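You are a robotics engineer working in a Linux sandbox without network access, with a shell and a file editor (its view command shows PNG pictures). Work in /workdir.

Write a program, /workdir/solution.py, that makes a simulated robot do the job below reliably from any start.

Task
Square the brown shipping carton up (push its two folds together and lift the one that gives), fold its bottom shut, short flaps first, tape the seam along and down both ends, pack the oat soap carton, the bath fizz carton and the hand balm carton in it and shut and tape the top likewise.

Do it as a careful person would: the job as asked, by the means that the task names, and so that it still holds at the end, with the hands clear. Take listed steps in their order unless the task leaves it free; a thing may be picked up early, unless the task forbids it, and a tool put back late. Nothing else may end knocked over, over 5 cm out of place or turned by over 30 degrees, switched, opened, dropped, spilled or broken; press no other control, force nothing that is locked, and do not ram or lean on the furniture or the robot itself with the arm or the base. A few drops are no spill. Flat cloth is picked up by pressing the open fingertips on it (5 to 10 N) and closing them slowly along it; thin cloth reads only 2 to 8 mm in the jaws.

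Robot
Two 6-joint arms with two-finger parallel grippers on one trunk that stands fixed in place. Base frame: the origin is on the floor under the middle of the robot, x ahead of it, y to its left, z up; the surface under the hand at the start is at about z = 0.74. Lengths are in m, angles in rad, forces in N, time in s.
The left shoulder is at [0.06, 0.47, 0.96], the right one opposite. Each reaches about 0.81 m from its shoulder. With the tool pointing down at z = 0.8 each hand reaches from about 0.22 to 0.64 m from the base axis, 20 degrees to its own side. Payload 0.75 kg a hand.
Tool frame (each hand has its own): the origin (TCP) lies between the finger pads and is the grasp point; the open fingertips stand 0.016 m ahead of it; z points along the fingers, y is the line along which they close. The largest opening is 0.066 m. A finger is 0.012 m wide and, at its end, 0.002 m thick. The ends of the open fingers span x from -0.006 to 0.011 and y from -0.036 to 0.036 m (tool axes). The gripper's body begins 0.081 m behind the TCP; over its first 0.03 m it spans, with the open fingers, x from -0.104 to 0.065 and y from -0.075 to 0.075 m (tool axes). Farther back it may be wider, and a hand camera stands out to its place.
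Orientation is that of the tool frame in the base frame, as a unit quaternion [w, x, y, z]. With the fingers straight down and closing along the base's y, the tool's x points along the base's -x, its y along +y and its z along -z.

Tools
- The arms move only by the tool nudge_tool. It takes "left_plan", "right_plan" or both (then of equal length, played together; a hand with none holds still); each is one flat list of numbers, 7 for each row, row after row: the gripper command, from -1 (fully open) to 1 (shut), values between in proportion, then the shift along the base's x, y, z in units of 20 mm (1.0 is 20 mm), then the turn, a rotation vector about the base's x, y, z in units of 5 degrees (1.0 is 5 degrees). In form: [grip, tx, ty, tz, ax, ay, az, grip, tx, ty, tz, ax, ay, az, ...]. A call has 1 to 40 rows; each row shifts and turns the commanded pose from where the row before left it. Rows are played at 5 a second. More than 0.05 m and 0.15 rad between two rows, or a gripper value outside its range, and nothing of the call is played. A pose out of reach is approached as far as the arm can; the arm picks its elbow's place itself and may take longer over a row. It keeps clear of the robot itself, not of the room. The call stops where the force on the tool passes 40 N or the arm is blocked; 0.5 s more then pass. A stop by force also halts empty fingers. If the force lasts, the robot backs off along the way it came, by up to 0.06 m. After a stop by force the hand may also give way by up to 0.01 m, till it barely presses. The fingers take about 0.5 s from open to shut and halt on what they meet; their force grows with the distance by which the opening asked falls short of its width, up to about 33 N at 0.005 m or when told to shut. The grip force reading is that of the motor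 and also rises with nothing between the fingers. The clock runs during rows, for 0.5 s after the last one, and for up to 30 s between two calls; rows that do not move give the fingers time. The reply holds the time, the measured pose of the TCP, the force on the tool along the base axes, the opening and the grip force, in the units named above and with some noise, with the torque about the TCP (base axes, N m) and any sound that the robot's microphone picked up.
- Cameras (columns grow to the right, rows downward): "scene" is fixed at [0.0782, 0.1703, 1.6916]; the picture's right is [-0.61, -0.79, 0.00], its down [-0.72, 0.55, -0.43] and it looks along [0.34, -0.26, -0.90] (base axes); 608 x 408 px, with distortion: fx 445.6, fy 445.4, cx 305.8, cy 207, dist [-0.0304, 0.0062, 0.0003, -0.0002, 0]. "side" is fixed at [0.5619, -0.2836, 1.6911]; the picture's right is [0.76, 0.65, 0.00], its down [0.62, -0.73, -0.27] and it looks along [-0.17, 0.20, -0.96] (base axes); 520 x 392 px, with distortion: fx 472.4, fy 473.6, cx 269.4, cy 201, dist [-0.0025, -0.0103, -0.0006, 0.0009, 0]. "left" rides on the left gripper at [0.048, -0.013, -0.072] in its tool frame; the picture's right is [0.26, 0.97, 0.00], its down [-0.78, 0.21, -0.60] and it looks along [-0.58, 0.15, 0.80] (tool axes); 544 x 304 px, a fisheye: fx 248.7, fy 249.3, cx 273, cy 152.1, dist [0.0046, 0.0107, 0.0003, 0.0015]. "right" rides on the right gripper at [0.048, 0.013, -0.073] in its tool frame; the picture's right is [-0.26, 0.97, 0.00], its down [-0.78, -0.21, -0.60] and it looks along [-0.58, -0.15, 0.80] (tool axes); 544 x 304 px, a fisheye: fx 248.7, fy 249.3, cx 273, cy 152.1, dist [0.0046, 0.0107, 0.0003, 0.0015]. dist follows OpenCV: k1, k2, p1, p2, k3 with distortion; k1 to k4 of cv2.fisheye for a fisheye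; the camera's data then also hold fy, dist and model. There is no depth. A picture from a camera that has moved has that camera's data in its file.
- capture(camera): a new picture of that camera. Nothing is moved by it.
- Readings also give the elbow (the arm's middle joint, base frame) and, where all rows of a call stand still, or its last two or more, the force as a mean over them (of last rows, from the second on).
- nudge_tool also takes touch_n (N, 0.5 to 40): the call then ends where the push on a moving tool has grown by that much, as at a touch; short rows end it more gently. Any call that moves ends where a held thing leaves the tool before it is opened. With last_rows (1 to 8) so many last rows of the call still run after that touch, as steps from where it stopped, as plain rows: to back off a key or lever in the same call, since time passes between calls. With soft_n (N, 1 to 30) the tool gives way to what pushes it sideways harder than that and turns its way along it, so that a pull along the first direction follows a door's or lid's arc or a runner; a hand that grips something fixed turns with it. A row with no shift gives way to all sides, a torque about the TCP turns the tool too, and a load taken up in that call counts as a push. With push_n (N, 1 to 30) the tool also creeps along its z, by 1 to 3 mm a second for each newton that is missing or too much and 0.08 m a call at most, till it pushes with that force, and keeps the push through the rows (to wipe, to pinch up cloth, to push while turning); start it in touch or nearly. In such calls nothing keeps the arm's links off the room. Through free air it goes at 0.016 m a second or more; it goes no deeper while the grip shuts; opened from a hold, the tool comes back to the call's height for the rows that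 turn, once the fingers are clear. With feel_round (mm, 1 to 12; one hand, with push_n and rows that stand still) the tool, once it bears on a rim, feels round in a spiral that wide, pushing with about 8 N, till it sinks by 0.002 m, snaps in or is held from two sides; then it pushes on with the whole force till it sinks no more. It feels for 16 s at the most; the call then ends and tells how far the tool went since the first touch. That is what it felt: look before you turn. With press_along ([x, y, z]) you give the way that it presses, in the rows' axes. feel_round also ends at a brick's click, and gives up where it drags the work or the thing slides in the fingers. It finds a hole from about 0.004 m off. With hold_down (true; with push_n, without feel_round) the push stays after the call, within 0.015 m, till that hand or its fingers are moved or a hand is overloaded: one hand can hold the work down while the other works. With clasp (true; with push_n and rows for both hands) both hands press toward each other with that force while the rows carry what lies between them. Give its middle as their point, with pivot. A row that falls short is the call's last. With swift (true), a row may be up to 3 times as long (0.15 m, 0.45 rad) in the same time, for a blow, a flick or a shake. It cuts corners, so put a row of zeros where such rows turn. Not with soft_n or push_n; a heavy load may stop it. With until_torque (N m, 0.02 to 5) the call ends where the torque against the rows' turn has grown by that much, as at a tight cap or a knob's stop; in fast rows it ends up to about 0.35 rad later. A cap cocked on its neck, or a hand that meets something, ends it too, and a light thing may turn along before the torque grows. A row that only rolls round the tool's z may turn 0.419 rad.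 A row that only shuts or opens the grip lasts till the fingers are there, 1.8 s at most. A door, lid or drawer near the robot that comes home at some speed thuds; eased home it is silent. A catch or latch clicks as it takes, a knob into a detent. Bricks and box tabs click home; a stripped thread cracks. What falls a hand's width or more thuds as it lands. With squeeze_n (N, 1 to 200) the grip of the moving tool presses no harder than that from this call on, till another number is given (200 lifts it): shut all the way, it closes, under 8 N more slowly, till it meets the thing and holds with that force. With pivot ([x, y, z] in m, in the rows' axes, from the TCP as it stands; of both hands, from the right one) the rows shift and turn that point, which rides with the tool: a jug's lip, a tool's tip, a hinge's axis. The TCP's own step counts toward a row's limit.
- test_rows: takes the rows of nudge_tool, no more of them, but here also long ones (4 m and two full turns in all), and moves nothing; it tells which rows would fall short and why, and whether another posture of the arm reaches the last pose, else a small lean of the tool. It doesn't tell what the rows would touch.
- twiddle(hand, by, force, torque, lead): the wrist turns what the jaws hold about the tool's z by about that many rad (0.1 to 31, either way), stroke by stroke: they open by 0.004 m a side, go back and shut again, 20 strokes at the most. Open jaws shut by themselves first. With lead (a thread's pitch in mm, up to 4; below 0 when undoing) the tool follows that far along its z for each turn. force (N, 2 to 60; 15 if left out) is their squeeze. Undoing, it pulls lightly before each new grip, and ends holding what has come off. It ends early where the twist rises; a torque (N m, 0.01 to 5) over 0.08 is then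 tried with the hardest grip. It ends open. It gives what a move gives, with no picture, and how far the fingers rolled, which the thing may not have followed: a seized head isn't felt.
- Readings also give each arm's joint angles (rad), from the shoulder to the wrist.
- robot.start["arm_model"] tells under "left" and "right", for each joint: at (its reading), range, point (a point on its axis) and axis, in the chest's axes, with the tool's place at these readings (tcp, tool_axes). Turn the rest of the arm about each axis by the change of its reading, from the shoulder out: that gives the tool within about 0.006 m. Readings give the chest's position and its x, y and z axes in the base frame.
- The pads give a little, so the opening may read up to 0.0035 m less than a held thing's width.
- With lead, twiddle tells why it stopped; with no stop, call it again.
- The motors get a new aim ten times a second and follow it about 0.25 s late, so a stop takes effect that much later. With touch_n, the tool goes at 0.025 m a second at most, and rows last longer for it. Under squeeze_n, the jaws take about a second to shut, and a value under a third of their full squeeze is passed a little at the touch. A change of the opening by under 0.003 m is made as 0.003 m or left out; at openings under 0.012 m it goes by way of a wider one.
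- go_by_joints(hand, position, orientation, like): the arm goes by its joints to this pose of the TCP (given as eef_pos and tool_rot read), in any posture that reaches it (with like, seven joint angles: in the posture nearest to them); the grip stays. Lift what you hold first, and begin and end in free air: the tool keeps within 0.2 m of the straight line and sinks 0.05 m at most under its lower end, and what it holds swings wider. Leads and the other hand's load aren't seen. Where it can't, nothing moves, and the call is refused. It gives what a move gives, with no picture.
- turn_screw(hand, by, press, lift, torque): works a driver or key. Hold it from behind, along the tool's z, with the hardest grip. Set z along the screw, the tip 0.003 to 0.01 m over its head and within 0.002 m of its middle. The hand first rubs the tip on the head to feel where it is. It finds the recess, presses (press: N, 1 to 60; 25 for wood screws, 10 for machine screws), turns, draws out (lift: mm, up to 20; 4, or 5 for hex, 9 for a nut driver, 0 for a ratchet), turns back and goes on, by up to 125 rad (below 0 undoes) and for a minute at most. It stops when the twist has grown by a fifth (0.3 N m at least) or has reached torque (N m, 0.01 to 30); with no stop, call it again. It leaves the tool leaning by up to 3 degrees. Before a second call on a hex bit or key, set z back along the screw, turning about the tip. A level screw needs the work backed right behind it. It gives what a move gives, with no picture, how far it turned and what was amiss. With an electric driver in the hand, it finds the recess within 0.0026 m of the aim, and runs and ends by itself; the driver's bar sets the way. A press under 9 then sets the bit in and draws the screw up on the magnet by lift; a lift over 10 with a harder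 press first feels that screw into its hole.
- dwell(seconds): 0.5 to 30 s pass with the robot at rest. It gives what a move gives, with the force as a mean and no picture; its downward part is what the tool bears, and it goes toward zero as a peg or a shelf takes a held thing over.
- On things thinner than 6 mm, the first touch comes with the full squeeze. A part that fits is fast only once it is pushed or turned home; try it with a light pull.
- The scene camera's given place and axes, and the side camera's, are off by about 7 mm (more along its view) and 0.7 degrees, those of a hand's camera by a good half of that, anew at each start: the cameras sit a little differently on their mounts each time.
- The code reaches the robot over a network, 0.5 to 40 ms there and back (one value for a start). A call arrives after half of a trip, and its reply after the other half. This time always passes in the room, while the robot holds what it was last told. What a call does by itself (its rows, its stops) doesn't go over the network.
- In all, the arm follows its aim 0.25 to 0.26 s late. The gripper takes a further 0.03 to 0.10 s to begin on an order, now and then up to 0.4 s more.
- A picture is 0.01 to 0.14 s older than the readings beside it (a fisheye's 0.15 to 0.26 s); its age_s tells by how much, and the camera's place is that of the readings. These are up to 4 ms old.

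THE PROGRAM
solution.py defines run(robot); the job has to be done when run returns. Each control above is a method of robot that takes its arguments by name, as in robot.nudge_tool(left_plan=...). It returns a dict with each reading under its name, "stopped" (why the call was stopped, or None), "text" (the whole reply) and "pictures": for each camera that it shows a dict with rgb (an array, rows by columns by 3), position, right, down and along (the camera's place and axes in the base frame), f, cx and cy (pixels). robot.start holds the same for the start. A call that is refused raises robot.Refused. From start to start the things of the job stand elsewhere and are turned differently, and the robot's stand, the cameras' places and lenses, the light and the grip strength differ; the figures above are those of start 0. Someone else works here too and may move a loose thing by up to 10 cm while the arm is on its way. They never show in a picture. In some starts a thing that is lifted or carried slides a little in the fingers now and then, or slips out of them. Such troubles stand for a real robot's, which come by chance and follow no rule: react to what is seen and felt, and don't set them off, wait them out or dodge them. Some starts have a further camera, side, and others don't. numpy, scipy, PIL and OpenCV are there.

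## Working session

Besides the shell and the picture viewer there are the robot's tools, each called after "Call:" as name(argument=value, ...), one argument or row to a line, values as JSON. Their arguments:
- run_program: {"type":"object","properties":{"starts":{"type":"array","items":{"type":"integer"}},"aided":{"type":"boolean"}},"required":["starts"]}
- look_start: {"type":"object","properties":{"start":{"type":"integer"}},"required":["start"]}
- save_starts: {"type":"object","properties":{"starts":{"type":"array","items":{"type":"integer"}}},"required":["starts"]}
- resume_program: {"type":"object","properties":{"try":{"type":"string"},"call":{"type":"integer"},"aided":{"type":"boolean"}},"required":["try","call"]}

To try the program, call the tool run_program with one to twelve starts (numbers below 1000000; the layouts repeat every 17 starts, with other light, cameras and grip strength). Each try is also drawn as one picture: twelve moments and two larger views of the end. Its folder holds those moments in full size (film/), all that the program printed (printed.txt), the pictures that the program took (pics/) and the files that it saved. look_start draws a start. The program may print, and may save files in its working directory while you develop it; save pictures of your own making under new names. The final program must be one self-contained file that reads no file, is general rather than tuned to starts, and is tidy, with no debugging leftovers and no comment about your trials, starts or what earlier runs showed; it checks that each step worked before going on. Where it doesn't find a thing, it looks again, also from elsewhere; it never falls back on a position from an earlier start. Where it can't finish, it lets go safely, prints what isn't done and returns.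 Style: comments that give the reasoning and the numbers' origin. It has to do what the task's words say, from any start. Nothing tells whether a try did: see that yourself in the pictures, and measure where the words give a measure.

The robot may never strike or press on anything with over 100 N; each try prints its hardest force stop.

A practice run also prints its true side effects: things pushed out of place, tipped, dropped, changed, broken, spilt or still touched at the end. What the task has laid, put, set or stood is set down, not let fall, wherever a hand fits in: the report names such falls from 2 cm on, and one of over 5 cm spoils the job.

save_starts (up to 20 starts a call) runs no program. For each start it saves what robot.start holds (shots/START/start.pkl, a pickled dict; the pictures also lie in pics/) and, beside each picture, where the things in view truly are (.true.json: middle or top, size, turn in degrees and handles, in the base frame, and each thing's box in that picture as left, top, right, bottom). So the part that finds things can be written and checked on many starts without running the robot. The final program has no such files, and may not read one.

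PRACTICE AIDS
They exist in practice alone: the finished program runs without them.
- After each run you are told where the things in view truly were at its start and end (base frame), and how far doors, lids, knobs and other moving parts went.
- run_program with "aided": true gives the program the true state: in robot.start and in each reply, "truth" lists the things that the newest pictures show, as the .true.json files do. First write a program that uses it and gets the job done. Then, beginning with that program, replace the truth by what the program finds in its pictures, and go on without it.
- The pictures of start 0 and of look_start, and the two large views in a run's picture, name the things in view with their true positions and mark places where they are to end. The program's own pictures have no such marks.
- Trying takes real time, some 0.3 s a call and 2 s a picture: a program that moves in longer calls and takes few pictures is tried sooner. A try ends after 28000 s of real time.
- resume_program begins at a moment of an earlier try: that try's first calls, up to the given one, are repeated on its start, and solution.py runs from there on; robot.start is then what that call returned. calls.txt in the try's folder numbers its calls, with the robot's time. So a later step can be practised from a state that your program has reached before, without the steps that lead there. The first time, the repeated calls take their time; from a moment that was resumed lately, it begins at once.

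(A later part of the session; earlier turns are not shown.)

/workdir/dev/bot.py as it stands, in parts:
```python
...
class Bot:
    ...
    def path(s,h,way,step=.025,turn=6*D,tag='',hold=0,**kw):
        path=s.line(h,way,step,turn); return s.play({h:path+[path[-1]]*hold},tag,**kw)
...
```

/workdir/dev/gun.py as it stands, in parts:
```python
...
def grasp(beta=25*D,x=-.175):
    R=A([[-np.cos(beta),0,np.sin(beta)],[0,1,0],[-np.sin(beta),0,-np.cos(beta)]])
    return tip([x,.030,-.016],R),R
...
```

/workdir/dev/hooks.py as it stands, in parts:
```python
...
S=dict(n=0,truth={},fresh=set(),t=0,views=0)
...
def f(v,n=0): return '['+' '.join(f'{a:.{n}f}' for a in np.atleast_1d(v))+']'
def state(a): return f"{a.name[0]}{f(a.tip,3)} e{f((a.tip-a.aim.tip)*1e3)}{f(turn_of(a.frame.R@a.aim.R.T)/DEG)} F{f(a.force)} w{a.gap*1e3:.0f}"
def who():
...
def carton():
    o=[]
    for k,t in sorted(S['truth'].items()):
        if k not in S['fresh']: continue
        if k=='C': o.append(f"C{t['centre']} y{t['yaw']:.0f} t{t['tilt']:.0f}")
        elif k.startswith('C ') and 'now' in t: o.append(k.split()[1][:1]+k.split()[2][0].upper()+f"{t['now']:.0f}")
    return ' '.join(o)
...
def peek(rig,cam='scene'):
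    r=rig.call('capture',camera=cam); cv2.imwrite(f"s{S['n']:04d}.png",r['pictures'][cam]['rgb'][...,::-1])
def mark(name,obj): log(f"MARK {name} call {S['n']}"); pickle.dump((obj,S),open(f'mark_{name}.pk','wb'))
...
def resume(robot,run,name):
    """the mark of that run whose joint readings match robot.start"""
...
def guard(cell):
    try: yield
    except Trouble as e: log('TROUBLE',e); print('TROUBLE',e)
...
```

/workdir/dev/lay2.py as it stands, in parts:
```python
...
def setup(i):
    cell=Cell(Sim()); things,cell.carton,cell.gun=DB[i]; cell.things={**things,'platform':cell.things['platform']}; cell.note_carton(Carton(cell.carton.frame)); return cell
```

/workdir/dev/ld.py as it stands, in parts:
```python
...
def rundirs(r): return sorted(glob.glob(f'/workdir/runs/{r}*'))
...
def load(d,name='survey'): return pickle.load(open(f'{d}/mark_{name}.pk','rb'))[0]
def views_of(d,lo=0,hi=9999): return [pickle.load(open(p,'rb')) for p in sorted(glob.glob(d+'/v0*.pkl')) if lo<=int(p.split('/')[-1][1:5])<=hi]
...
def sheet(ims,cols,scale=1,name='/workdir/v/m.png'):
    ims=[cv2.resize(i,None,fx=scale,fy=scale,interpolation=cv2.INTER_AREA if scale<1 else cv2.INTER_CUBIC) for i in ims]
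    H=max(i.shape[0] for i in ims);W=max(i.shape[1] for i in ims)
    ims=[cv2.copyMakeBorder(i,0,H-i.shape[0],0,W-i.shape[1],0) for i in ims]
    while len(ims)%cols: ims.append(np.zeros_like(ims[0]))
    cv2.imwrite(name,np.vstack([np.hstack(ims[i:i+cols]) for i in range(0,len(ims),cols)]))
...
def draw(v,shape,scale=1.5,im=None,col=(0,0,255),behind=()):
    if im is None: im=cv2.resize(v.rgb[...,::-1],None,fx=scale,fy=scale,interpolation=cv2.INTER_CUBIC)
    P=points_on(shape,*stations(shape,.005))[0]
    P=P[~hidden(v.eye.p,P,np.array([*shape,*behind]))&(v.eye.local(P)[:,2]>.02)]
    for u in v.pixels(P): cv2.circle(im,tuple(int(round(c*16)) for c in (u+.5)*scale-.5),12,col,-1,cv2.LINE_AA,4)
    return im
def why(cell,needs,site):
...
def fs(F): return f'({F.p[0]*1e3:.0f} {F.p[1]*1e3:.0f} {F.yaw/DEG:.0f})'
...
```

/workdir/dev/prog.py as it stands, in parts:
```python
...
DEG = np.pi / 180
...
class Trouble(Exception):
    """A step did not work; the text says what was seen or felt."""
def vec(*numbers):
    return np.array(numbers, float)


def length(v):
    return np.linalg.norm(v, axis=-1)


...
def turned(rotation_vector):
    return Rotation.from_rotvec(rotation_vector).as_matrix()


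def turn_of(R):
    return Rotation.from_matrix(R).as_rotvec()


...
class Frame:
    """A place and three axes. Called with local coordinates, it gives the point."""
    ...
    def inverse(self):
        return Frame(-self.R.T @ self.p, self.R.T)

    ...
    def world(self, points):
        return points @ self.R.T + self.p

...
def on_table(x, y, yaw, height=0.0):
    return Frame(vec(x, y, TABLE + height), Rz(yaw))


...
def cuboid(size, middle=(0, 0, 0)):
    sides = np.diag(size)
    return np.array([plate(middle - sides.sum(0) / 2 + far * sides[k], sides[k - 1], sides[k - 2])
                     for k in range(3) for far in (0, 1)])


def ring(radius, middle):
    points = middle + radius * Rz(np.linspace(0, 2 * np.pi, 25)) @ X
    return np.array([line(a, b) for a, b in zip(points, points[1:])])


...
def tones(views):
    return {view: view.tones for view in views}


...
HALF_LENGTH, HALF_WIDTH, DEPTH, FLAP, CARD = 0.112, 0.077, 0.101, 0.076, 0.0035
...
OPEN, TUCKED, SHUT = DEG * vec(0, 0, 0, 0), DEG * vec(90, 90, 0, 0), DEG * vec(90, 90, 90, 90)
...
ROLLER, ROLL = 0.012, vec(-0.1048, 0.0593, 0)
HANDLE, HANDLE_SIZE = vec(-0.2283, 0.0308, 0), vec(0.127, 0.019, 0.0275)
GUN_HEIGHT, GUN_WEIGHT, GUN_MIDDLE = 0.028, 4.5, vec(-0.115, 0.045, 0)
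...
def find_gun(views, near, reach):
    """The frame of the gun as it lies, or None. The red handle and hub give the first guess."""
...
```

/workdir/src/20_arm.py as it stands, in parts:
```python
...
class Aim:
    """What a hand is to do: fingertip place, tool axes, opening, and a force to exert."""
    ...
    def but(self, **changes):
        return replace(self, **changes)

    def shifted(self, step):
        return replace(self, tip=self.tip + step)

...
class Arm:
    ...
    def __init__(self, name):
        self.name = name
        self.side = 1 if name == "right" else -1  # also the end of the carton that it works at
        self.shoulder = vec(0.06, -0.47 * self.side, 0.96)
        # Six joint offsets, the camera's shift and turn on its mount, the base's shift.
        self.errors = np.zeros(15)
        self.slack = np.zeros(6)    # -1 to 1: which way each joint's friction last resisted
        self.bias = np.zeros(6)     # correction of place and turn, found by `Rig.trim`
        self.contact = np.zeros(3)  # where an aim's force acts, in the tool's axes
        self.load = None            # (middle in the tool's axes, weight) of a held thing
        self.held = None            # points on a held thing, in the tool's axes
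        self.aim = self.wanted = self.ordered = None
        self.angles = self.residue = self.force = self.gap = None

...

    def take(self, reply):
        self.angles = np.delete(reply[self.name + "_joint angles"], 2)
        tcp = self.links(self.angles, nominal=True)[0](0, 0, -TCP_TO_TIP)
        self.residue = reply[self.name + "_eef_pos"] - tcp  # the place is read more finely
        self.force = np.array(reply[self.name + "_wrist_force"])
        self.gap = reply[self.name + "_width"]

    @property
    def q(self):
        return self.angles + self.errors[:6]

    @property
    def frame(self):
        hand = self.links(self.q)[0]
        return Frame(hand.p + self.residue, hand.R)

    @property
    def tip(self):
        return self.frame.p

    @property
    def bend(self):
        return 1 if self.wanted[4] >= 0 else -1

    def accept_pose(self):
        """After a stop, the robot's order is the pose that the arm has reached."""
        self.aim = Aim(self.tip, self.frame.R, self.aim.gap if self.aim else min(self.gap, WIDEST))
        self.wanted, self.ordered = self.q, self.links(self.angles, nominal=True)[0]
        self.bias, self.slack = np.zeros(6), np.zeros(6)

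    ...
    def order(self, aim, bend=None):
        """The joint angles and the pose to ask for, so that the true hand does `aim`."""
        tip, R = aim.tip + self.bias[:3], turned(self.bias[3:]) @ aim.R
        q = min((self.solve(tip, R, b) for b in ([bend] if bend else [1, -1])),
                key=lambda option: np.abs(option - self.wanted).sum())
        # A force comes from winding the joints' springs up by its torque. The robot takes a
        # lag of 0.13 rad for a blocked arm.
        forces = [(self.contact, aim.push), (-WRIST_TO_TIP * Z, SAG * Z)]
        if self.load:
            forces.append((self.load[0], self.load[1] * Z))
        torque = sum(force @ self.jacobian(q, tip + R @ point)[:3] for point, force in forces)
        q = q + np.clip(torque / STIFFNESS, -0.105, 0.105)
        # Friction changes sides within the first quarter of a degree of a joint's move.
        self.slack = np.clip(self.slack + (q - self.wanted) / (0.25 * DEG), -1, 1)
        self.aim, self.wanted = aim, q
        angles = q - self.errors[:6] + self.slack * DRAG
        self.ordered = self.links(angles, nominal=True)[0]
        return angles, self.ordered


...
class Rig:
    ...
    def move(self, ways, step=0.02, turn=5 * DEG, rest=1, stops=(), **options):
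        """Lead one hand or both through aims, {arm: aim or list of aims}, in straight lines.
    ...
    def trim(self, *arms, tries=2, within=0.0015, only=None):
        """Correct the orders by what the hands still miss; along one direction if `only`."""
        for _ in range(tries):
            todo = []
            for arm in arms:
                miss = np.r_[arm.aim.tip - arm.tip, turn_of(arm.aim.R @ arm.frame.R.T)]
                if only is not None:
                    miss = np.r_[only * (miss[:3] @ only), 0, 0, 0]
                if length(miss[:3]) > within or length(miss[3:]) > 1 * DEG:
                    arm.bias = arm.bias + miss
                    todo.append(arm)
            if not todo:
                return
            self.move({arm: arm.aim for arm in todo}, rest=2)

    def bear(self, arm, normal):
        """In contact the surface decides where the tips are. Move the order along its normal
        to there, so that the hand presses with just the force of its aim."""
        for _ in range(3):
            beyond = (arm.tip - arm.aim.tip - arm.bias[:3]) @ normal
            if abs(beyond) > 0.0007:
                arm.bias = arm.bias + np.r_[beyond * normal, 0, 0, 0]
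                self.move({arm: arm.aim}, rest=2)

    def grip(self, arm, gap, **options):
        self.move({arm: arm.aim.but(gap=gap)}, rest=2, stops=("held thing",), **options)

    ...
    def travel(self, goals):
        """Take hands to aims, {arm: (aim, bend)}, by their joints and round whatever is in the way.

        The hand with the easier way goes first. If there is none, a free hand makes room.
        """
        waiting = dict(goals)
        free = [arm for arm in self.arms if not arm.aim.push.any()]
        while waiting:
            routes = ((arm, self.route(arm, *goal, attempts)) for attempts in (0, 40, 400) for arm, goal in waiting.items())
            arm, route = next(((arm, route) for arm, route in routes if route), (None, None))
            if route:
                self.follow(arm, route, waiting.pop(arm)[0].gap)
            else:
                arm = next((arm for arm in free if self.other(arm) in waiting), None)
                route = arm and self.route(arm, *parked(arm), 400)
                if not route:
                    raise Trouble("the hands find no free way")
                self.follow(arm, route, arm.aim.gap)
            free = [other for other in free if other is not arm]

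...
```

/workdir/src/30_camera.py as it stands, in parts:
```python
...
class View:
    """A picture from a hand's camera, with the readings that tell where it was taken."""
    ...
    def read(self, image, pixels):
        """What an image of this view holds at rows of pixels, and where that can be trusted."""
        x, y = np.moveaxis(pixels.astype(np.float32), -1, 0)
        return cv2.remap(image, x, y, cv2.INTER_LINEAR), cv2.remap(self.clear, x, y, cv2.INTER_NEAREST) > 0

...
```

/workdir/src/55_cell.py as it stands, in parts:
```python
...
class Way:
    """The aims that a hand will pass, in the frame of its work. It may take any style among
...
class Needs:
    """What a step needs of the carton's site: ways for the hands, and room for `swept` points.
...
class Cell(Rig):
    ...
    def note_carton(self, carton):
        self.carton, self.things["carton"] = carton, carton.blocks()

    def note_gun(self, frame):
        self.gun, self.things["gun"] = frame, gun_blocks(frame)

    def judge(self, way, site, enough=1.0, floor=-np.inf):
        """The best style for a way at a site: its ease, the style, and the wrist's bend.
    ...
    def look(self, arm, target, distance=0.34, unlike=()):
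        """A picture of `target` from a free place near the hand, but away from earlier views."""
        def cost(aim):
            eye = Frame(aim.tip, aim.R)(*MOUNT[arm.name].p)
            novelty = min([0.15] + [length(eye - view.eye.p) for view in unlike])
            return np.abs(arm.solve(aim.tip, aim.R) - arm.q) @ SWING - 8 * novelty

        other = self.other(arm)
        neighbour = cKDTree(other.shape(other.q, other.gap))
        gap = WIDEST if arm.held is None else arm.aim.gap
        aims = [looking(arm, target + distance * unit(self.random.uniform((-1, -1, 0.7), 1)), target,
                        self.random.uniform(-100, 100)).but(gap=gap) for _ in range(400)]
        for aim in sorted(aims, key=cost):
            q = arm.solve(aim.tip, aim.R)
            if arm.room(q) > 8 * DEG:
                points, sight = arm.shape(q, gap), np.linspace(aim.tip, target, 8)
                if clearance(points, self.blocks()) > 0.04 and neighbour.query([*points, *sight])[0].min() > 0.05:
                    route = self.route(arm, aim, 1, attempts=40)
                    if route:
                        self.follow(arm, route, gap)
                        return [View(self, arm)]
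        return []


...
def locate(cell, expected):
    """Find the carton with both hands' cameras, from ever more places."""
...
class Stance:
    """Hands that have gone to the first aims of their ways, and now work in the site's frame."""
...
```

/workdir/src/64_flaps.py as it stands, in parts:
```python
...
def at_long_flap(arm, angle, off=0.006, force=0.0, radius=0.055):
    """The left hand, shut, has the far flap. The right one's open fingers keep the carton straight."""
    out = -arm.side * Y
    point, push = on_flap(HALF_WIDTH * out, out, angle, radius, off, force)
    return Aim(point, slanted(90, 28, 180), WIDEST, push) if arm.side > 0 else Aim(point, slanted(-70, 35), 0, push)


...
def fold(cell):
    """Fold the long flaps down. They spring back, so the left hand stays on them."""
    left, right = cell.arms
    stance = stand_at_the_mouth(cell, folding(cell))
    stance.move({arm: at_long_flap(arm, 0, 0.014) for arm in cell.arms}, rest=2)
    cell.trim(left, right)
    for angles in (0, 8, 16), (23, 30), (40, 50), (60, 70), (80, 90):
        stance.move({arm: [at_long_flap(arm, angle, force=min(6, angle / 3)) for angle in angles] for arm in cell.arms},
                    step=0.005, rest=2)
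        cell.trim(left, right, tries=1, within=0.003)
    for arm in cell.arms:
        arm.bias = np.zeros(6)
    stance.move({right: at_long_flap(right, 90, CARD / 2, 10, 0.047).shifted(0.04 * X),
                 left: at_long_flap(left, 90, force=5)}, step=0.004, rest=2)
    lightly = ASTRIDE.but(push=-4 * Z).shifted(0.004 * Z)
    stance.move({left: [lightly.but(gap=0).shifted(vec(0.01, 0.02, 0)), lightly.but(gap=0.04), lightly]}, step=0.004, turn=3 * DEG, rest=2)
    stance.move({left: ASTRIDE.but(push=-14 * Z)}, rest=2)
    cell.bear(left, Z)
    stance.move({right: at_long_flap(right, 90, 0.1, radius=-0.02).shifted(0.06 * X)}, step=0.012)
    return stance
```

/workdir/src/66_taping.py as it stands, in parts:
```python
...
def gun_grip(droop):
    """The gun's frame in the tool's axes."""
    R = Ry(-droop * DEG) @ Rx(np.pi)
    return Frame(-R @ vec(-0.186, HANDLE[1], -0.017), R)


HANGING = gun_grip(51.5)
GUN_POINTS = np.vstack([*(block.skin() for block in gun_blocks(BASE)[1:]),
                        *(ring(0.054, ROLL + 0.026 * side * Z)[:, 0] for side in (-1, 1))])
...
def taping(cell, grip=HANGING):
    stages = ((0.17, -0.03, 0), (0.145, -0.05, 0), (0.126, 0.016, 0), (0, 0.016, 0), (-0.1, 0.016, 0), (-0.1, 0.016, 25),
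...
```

```bash
cd /workdir && python3 - <<'E'
p='src/20_arm.py'; s=open(p).read()
s=s.replace('''        self.contact = np.zeros(3)  # where an aim's force acts, in the tool's axes
''','''        self.contact = np.zeros(3)  # the point that does the work, in the tool's axes
''')
s=s.replace('''    def accept_pose(self):''','''    @property
    def miss(self):
        """How far the working point and the tool's turn are from the aim."""
        place = Frame(self.aim.tip, self.aim.R)(*self.contact) - self.frame(*self.contact)
        return np.r_[place, turn_of(self.aim.R @ self.frame.R.T)]

    @property
    def busy(self):
        return self.aim.push.any()

    def accept_pose(self):''')
s=s.replace('''        tip, R = aim.tip + self.bias[:3], turned(self.bias[3:]) @ aim.R
''','''        R = turned(self.bias[3:]) @ aim.R
        tip = aim.tip + self.bias[:3] + (aim.R - R) @ self.contact
''')
s=s.replace('''                miss = np.r_[arm.aim.tip - arm.tip, turn_of(arm.aim.R @ arm.frame.R.T)]
                if only is not None:
                    miss = np.r_[only * (miss[:3] @ only), 0, 0, 0]
''','''                miss = arm.miss if only is None else np.r_[only * (arm.miss[:3] @ only), 0, 0, 0]
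''')
s=s.replace('''            beyond = (arm.tip - arm.aim.tip - arm.bias[:3]) @ normal
''','''            beyond = -(arm.miss + arm.bias)[:3] @ normal
''')
s=s.replace("free = [arm for arm in self.arms if not arm.aim.push.any()]","free = [arm for arm in self.arms if not arm.busy]")
open(p,'w').write(s)

p='src/55_cell.py'; s=open(p).read()
s=s.replace('''        """A picture of `target` from a free place near the hand, but away from earlier views."""
''','''        """A picture of `target` from a free place near the hand, but away from earlier views.
        A hand that holds something down stays where it is."""
        if arm.busy:
            return [View(self, arm)]

''')
open(p,'w').write(s)

p='src/64_flaps.py'; s=open(p).read()
s=s.replace('''    stance.move({right: at_long_flap(right, 90, CARD / 2, 10, 0.047).shifted(0.04 * X),
                 left: at_long_flap(left, 90, force=5)}, step=0.004, rest=2)
''','''    # The right hand shuts to make room, and pins the carton while the left one slides astride.
    stance.move({right: at_long_flap(right, 90, CARD / 2, 4, 0.047).but(gap=0), left: at_long_flap(left, 90, force=5)}, step=0.004, rest=2)
    stance.move({right: at_long_flap(right, 90, CARD / 2, 12, 0.047).but(gap=0)})
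''')
s=s.replace('''at_long_flap(right, 90, 0.1, radius=-0.02).shifted(0.06 * X)}, step=0.012)
    return stance''','''[at_long_flap(right, 90, 0.02, 0, 0.04).but(gap=0),
                         at_long_flap(right, 90, 0.1, radius=-0.02).shifted(0.06 * X)]}, step=0.012)
    cell.note_carton(cell.carton.but(flaps=SHUT))
    locate(cell, cell.carton)
    if cell.carton.flaps[2:].min() < 80 * DEG:
        raise Trouble("a long flap is not down")''')
open(p,'w').write(s)

p='src/66_taping.py'; s=open(p).read()
s+='''

def gun_arc(grip, gap):
    """Aims in the lying gun's frame: the grip, then up on the arc that leaves the nose where it is."""
    hand = grip.inverse()
    return [Aim(hand.p + length(hand.p) * vec(1 - np.cos(angle), 0, np.sin(angle)), hand.R, gap)
            for angle in DEG * vec(0, 10, 20, 30, 40, 50, 60)]


def spot_gun(cell):
    views = []
    for reach in 0.12, 0.2, 0.3, 0.4:
        views += cell.look(cell.right, cell.gun(*ROLL), 0.28, views)
        views += cell.look(cell.right, cell.gun(*ROLL), 0.28, views)
        gun = find_gun(views, cell.gun(*HANDLE), reach)
        if gun:
            return cell.note_gun(on_table(*gun.p[:2], gun.yaw, GUN_HEIGHT))
    raise Trouble("cannot find the tape gun")


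def fetch_gun(cell):
    right = cell.right
    spot_gun(cell)
    grasp, *rising = gun_arc(gun_grip(3), 0.05)
    stance = Stance(cell, cell.gun, Way(right, [grasp.shifted(0.09 * Z), grasp, *rising], touches=("gun",)))
    View(cell, right)
    stance.move({right: grasp.shifted(0.04 * Z)}, rest=2)
    cell.trim(right)
    stance.move({right: grasp}, step=0.008, rest=2)
    cell.trim(right)
    cell.grip(right, 0, squeeze_n=16)
    View(cell, right)
    stance.move({right: [aim.but(gap=0) for aim in rising]}, step=0.008, rest=5)
    View(cell, right)
    cell.grip(right, 0, squeeze_n=200)
    View(cell, right)
    del cell.things["gun"]
    hold_gun(right, HANGING)


def hold_gun(arm, grip):
    arm.contact, arm.load, arm.held = grip.p, (grip(*GUN_MIDDLE), GUN_WEIGHT), grip.world(GUN_POINTS)
'''
open(p,'w').write(s)

p='dev/hooks.py'; s=open(p).read()
s=s.replace("""        elif k.startswith('C ')""","""        elif not k.startswith('C') and ('gun' in k or S.get('goods')) and 'board' not in k: o.append(f"{k[:4]}{t['centre']} y{t.get('yaw',0):.0f} t{t.get('tilt',0):.0f}")
        elif k.startswith('C ')""")
s=s.replace("""e{f((a.tip-a.aim.tip)*1e3)}""","""e{f(-a.miss[:3]*1e3)}""")
open(p,'w').write(s)
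E
cat > solution.py <<'E'
import sys; sys.path.insert(0,'/workdir/dev')
from hooks import *
def run(robot):
    cell=resume(robot,'055','tucked')
    with guard(cell):
        fold(cell); mark('folded',cell)
        fetch_gun(cell); peek(cell); mark('lifted',cell)
        st=Stance(cell,cell.carton.mouth,taping(cell))
        cell.trim(cell.right)
        View(cell,cell.right); View(cell,cell.left); peek(cell); mark('ready',cell)
E
./build.py; cat > /tmp/t3.py <<'E'
exec(open('/workdir/dev/ld.py').read())
from lay2 import *
for i in range(17):
    cell=setup(i); grasp,*rising=gun_arc(gun_grip(3),.05)
    n=Needs([Way(cell.right,[grasp.shifted(.09*Z),grasp,*rising],touches=('gun',))],np.zeros((1,3))+(0,0,1))
    print(i,fs(cell.gun),cell.judge(n.ways[0],cell.gun),why(cell,n,cell.gun))
E
python3 /tmp/t3.py
```

```text
0 (609 -527 1) (np.float64(-0.09552027383170955), (0, 0), 1) r0.7q6:-0.1
1 (648 -648 6) (np.float64(1.9815382907016004), (0, 0), 1) ok
2 (482 -649 7) (np.float64(1.0972520200254892), (0, 0), 1) ok
3 (729 -621 10) (np.float64(-0.18922184128758132), (0, 0), 1) r0.7q3:-0.2
4 (568 -642 6) (np.float64(2.2359302951729894), (0, 0), 1) ok
5 (779 -617 14) (np.float64(-1.0000000000000002), (0, 0), 1) r0.6q3:-1.0
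6 (653 -697 3) (np.float64(2.0078935332482146), (0, 0), 1) ok
7 (598 -633 10) (np.float64(2.508455368019427), (0, 0), 1) ok
8 (619 -480 25) (np.float64(2.3682562728052967), (0, 0), 1) ok
9 (559 -616 1) (np.float64(1.3376030088301114), (0, 0), 1) ok
10 (646 -576 19) (np.float64(2.764942929311164), (0, 0), 1) ok
11 (579 -593 6) (np.float64(1.5391236944252653), (0, 0), 1) ok
12 (707 -640 6) (np.float64(1.651002648404095), (0, 0), 1) ok
13 (581 -596 -7) (np.float64(-0.09477827438181562), (0, 0), 1) r0.7q6:-0.1
14 (620 -589 25) (np.float64(3.057936899254029), (0, 0), 1) ok
15 (587 -694 -14) (np.float64(0.2970176604903896), (0, 0), 1) r0.7q6:0.3
16 (616 -637 -1) (np.float64(1.1125048418925723), (0, 0), 1) ok
```

Call:
resume_program(
  try="055_start8",
  call=206,
  aided=true,
)

```text
start 8: the program ran to its end; ended at 368 s after 67 calls; force stops 0; side effects: carton back bottom is still touched; carton front bottom is still touched; ct gun is still touched; picture: runs/057_start8/film.png
truly, at the start (base frame, m): brown shipping carton middle [0.401, -0.083, 0.742], turned -76.0 degrees; oat soap carton middle [0.41, 0.243, 0.764], turned -52.0 degrees; brown shipping carton inside top [0.358, -0.094, 0.818], turned -76.0 degrees; bath fizz carton middle [0.484, 0.281, 0.768], turned -52.0 degrees; hand balm carton middle [0.545, 0.334, 0.765], turned -52.0 degrees; green work board middle [0.48, 0.284, 0.744], turned -52.0 degrees; brown shipping carton left bottom flap middle [0.31, -0.069, 0.748], turned to 0.0 degrees (shut 90.0, open 0.0); brown shipping carton front bottom flap middle [0.315, -0.104, 0.742], turned to 0.0 degrees (shut 90.0, open 0.0); brown shipping carton left wall middle [0.392, -0.049, 0.748], turned to 2.0 degrees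 (shut 90.0, open 0.0); brown shipping carton left top flap middle [0.475, -0.028, 0.748], turned to 0.0 degrees (shut 90.0, open 0.0); brown shipping carton back bottom flap middle [0.351, -0.25, 0.751], turned to 0.0 degrees (shut 90.0, open 0.0); brown shipping carton front top flap middle [0.487, -0.062, 0.742], turned to 0.0 degrees (shut 90.0, open 0.0); brown shipping carton back wall middle [0.437, -0.228, 0.751], turned to 178.0 degrees (shut 90.0, open 0.0); brown shipping carton right bottom flap middle [0.363, -0.283, 0.744], turned to -0.0 degrees (shut 90.0, open 0.0); brown shipping carton right wall middle [0.446, -0.263, 0.744], turned to 2.0 degrees (shut 90.0, open 0.0); brown shipping carton back top flap middle [0.523, -0.207, 0.751], turned to 0.0 degrees (shut 90.0, open 0.0)
truly, at the end (base frame, m): brown shipping carton middle [0.297, -0.202, 0.866], turned -34.0 degrees; oat soap carton middle [0.41, 0.243, 0.764], turned -52.0 degrees; brown shipping carton inside top [0.339, -0.139, 0.911], turned -34.0 degrees; bath fizz carton middle [0.484, 0.281, 0.768], turned -52.0 degrees; hand balm carton middle [0.545, 0.334, 0.765], turned -52.0 degrees; brown shipping carton back bottom flap middle [0.365, -0.11, 0.917], turned to 90.4 degrees (shut 90.0, open 0.0); brown shipping carton left bottom flap middle [0.279, -0.1, 0.908], turned to 97.6 degrees (shut 90.0, open 0.0); brown shipping carton front bottom flap middle [0.318, -0.171, 0.917], turned to 90.5 degrees (shut 90.0, open 0.0); red tape gun middle [0.522, -0.266, 1.032], turned -111.0 degrees; brown shipping carton back wall middle [0.387, -0.078, 0.866], turned to 92.2 degrees (shut 90.0, open 0.0); brown shipping carton left wall middle [0.249, -0.078, 0.866], turned to 87.8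 degrees (shut 90.0, open 0.0); brown shipping carton right bottom flap middle [0.404, -0.18, 0.911], turned to 92.9 degrees (shut 90.0, open 0.0); brown shipping carton right wall middle [0.435, -0.203, 0.866], turned to 87.8 degrees (shut 90.0, open 0.0); brown shipping carton left top flap middle [0.249, -0.078, 0.781], turned to -0.0 degrees (shut 90.0, open 0.0); brown shipping carton front top flap middle [0.298, -0.201, 0.778], turned to 3.0 degrees (shut 90.0, open 0.0); brown shipping carton right top flap middle [0.434, -0.203, 0.782], turned to 0.0 degrees (shut 90.0, open 0.0)
truly, parts that move: brown shipping carton left bottom flap turns from 90 (shut) to 0 (open) degrees: 0 at the start, 0 to 100.6 on the way, 97.6 at the end; brown shipping carton front bottom flap turns from 90 (shut) to 0 (open) degrees: 0 at the start, 0 to 90.6 on the way, 90.5 at the end; brown shipping carton left wall turns from 90 (shut) to 0 (open) degrees: 2 at the start, 2 to 87.8 on the way, 87.8 at the end; brown shipping carton left top flap turns from 90 (shut) to 0 (open) degrees: 0 at the start, 0 to 0 on the way, -0 at the end; brown shipping carton back bottom flap turns from 90 (shut) to 0 (open) degrees: 0 at the start, 0 to 90.4 on the way, 90.4 at the end; brown shipping carton front top flap turns from 90 (shut) to 0 (open) degrees: 0 at the start, 0 to 3 on the way, 3 at the end; brown shipping carton back wall turns from 90 (shut) to 0 (open) degrees: 178 at the start, 92.2 to 178 on the way, 92.2 at the end; brown shipping carton right bottom flap turns from 90 (shut) to 0 (open) degrees: -0 at the start, -0 to 100.9 on the way, 92.9 at the end
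```

```bash
cd /workdir && W=260 ./st | tail -42; ./vv 236 300 4 0.65
```

```text
#226 nu fold:1582 t304 l[0.364 -0.114 0.940] e[2 3 -2][0 -0 0] F[1 4 6] w0 | r[0.331 -0.163 0.940] e[-1 -0 -1][-1 0 0] F[-3 -5 5] w66 
#227 nu fold:1584 t305 l[0.364 -0.117 0.941] e[1 -0 -1][0 -0 0] F[-1 8 2] w0 
#228 nu fold:1582 t306 l[0.362 -0.120 0.924] e[2 1 1][0 -0 0] F[0 3 11] w0 | r[0.335 -0.159 0.923] e[-1 -1 -0][-1 0 0] F[-1 -3 6] w66 
#229 nu fold:1588 t308 l[0.361 -0.121 0.924] e[2 0 1][-0 -0 0] F[1 -2 8] w0 | r[0.333 -0.164 0.921] e[2 0 2][0 -0 -0] F[3 2 5] w37 
#230 nu fold:1589 t310 r[0.333 -0.166 0.920] e[2 -1 1][0 -0 -0] F[0 -0 23] w14 
#231 nu fold:1591 t315 l[0.329 -0.111 0.925] e[14 7 2][0 -1 1] F[0 6 5] w66 
#232 nu fold:1592 t316 l[0.329 -0.111 0.924] e[14 6 5][0 -1 1] F[2 2 24] w66 
#233 nu bear:452 t318 l[0.329 -0.111 0.924] e[14 7 5][0 -0 1] F[4 -2 16] w66 
#234 nu fold:1594 t321 r[0.345 -0.254 1.017] e[-0 -1 -0][-0 0 0] F[-0 1 -2] w66 
#236 ca init:37 t322   C[0.297, -0.202, 0.866] y-34 t90 bB90 bT-1 bW92 fB90 fT3 lB98 lT-0 lW88 rB93 rT0 rW88
#237 go look:1176 t324 r[0.296 -0.259 1.061] e[-0 -1 0][-0 0 0] F[0 1 -2] w66 
#239 ca init:37 t326   C[0.297, -0.202, 0.866] y-34 t90 bB90 bW92 fB90 fT3 lB98 lT-0 lW88 rB93 rT0 rW88 red [0.464, -0.5, 0.769] y25 t0
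   find bottom up n2 (0.06,) found 0.73 at [345 -138] -33.1 off [-3 -0] -0.0 truth [4 3] 0.9 h2.6 skew 2.9 flaps [92 93 91 91] 0.2s
MARK folded call 239
#240 go look:1176 t328 r[0.414 -0.444 0.923] e[0 -0 0][0 0 0] F[0 -0 1] w66 
#242 ca init:37 t329   C[0.297, -0.202, 0.866] y-34 t90 bB90 bW92 fB90 fT3 lB98 lT-0 lW88 rB93 rT0 rW88 red [0.464, -0.5, 0.769] y25 t0
#243 go look:1176 t331 r[0.428 -0.503 0.929] e[-0 -0 -0][0 0 -0] F[3 0 0] w66 
#245 ca init:37 t332   C[0.297, -0.202, 0.866] y-34 t90 bB90 bW92 fB90 fT3 lB98 lT-0 lW88 rB93 rT0 rW88 red [0.464, -0.5, 0.769] y25 t0
#246 nu fetch_gun:1653 t333 r[0.429 -0.504 0.930] e[0 -1 0][-0 -0 -0] F[3 0 -1] w50 
#247 go fetch_gun:1653 t335 r[0.435 -0.518 0.886] e[-0 -0 0][0 0 0] F[-3 1 -0] w50 
#248 go fetch_gun:1653 t338 r[0.438 -0.532 0.842] e[0 -0 1][-0 -0 0] F[-3 0 0] w50 
#250 ca init:37 t339   C[0.297, -0.202, 0.866] y-34 t90 bB90 bW92 fB90 fT3 lB98 lT-0 lW88 rB93 rT0 rW88 red [0.464, -0.5, 0.769] y25 t0
#251 nu fetch_gun:1655 t340 r[0.438 -0.532 0.791] e[0 -1 0][0 -0 0] F[-0 1 0] w50 
#252 nu fetch_gun:1657 t342 r[0.438 -0.532 0.751] e[1 -1 0][0 -0 0] F[1 -0 1] w50 
#253 nu fetch_gun:1659 t345 r[0.437 -0.532 0.750] e[-1 -0 -1][0 0 0] F[1 0 2] w22 
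#255 ca init:37 t346   C[0.297, -0.202, 0.866] y-34 t90 bB90 bW92 fB90 fT3 lB98 lT-0 lW88 rB93 rT0 rW88 red [0.464, -0.501, 0.769] y25 t0
#256 nu fetch_gun:1661 t353 r[0.521 -0.489 0.912] e[-2 2 -3][-0 1 0] F[-3 0 -5] w22 
#257 nu fetch_gun:1661 t354 r[0.521 -0.489 0.912] e[-2 2 -3][-0 1 0] F[-3 1 -4] w22 
#259 ca init:37 t355   C[0.297, -0.202, 0.866] y-34 t90 bB90 bT-1 bW92 fB90 fT3 lB98 lT-0 lW88 rB93 rW88 red [0.546, -0.46, 0.895] y25 t48
#260 nu fetch_gun:1663 t356 r[0.522 -0.489 0.912] e[-2 2 -3][-0 1 0] F[-4 -1 -5] w22 
#262 ca init:37 t357   C[0.297, -0.202, 0.866] y-34 t90 bB90 bT-1 bW92 fB90 fT3 lB98 lT-0 lW88 rB93 rW88 red [0.546, -0.46, 0.895] y25 t48
#263 ca peek:41 t357   C[0.297, -0.202, 0.866] y-34 t90 bB90 bT-1 bW92 fB90 fT3 lB98 lT-0 lW88 rB93 rW88 red [0.546, -0.46, 0.895] y25 t48
MARK lifted call 263
#264 go run:8 t359 r[0.524 -0.489 1.076] e[0 2 -3][0 0 0] F[3 0 -5] w22 
#265 go run:8 t362 r[0.517 -0.233 1.161] e[-3 1 6][0 -1 -0] F[-3 -1 -7] w22 
#266 go run:8 t363 r[0.523 -0.232 1.070] e[-2 2 -3][-0 1 0] F[5 1 -3] w22 
#267 nu run:9 t364 r[0.524 -0.235 1.073] e[1 -1 -0][-0 -0 -0] F[3 1 -5] w22 
#268 nu run:9 t365 r[0.523 -0.235 1.074] e[1 -1 0][0 -0 -0] F[4 1 -3] w22 
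#270 ca init:37 t366   C[0.297, -0.202, 0.866] y-34 t90 bB90 bW92 fB90 fT3 lB98 lT-0 lW88 rB93 rT0 rW88 red [0.522, -0.266, 1.032] y-111 t89
#272 ca init:37 t368   C[0.297, -0.202, 0.866] y-34 t90 bB90 bW92 fB90 fT3 lB98 lT-0 lW88 rB93 rT0 rW88 red [0.522, -0.266, 1.032] y-111 t89
#273 ca peek:41 t368   C[0.297, -0.202, 0.866] y-34 t90 bB90 bW92 fB90 fT3 lB98 lT-0 lW88 rB93 rT0 rW88 red [0.522, -0.266, 1.032] y-111 t89
MARK ready call 273
```

View /workdir/v/m.png

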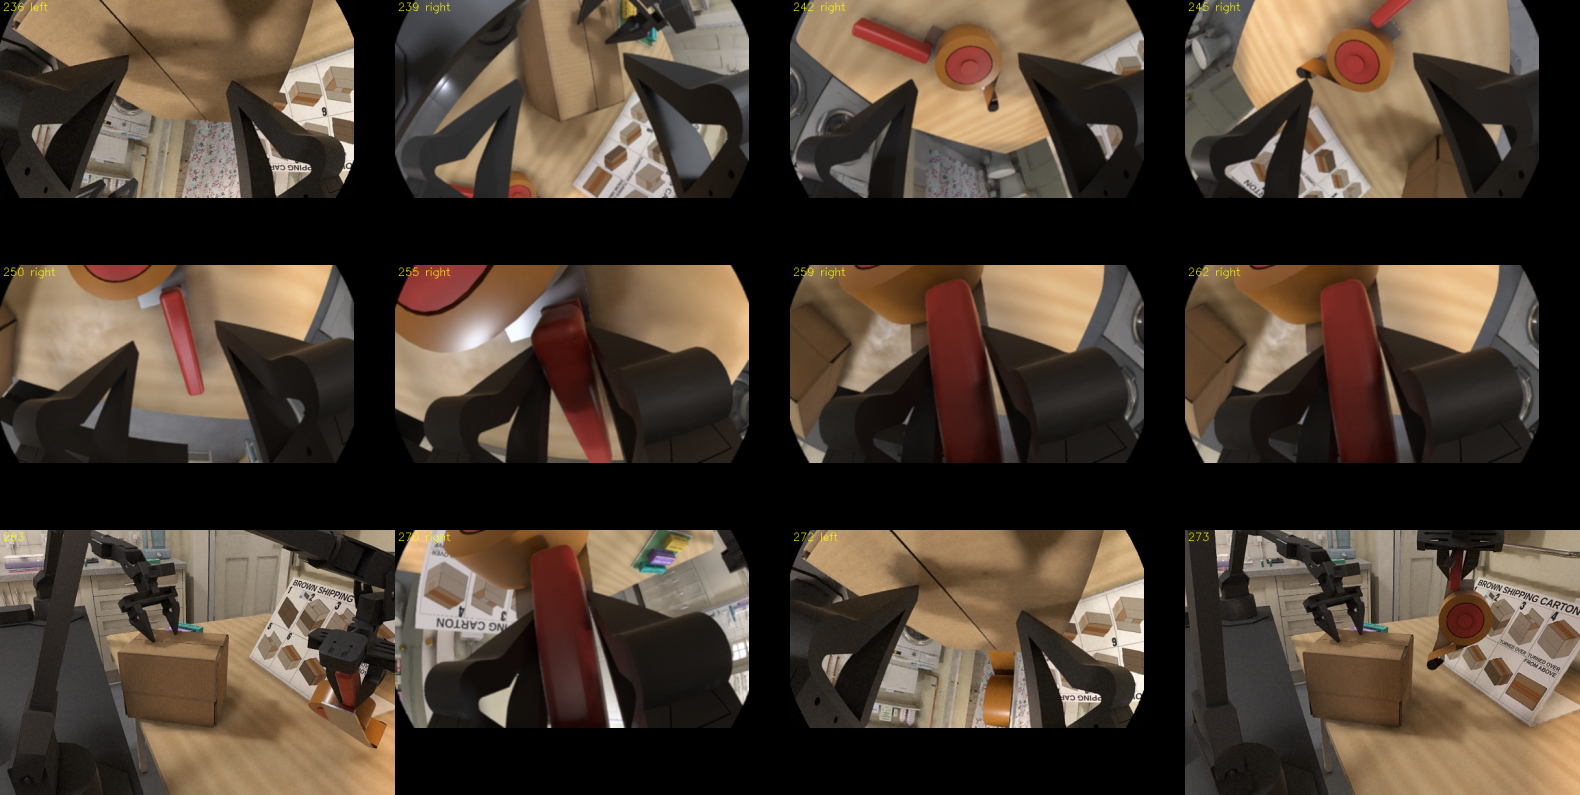

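```bash
cd /workdir && cat > /tmp/t4.py <<'E'
exec(open('/workdir/dev/ld.py').read())
d=rundirs('057')[0]; V={v.n:v for v in views_of(d)}
cell=load(d,'ready')
def grip_at(dx,dy,dz,droop,twist):
    g=gun_grip(droop); return g@Frame(vec(-.186,HANDLE[1],0),Rz(twist*DEG))@Frame(vec(.186+dx,-HANDLE[1]+dy,dz),np.eye(3))
SH=np.vstack([ring(0.054, ROLL + 0.026 * Z),ring(0.054, ROLL - 0.024 * Z), ring(0.0365, ROLL + 0.0275 * Z), cuboid(HANDLE_SIZE, HANDLE)])
ims=[]
for ns in (262,),(270,),(270,272):
    vs=[V[n] for n in ns]; hand=vs[0].hand
    for im,name in (tones(vs),'tones'),:
        n,found,doubt=fit(lambda *n:(hand@grip_at(*n)).world(SH),(0,0,0,51.5,0),(.008,.001,.005,4,1),im,(16,12,8,5,3))
        G=hand@grip_at(*n); t=vs[0].truth['red tape gun']
        print(ns,name,f(n[:3]*1e3,1),f(n[3:],1),round(found,2),f(doubt[:3]*1e3,1),f(doubt[3:],1),'centre-truth',f((G(-.1448,.0503,0)-t['centre'])*1e3,1),'nominal',f(((hand@HANGING)(-.1448,.0503,0)-t['centre'])*1e3,1),'tilt',np.arccos(G.R[2,2])/DEG,t['tilt'],'roller',f((G.p-(hand@HANGING).p)*1e3))
    ims+=[draw(v,G.world(SH),im=draw(v,(hand@HANGING).world(SH),col=(255,0,0)),col=(0,255,0)) for v in vs]
print(cell.gun(-.1448,.0503,0),V[245].truth['red tape gun'])
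sheet(ims,2)
E
python3 /tmp/t4.py
```

```text
(262,) tones [-2.8 -1.3 0.0] [48.9 0.0] 0.49 [0.5 0.2 0.4] [0.5 0.3] centre-truth [2.7 3.7 1.0] nominal [3.1 5.4 -2.9] tilt 46.5478789022306 48 roller [4 1 8]
(270,) tones [-2.2 -1.2 -1.3] [48.6 -0.0] 0.56 [0.4 0.1 0.4] [0.5 0.2] centre-truth [6.5 6.4 3.6] nominal [7.9 6.2 0.6] tilt 87.34604671821688 89 roller [-5 -6 3]
(270, 272) tones [-2.3 -1.2 -1.4] [48.6 -0.0] 0.5 [0.4 0.1 0.4] [0.3 0.2] centre-truth [6.6 6.4 3.7] nominal [7.9 6.2 0.6] tilt 87.3397223735348 89 roller [-5 -6 3]
[ 0.4668 -0.4962  0.768 ] {'name': 'red tape gun', 'centre': [0.464, -0.5, 0.769], 'size': [0.307, 0.125, 0.058], 'yaw': 25.0, 'tilt': 0, 'foot_top_z': [0.74, 0.798], 'handles': [[0.386, -0.555, 0.769]]}
```

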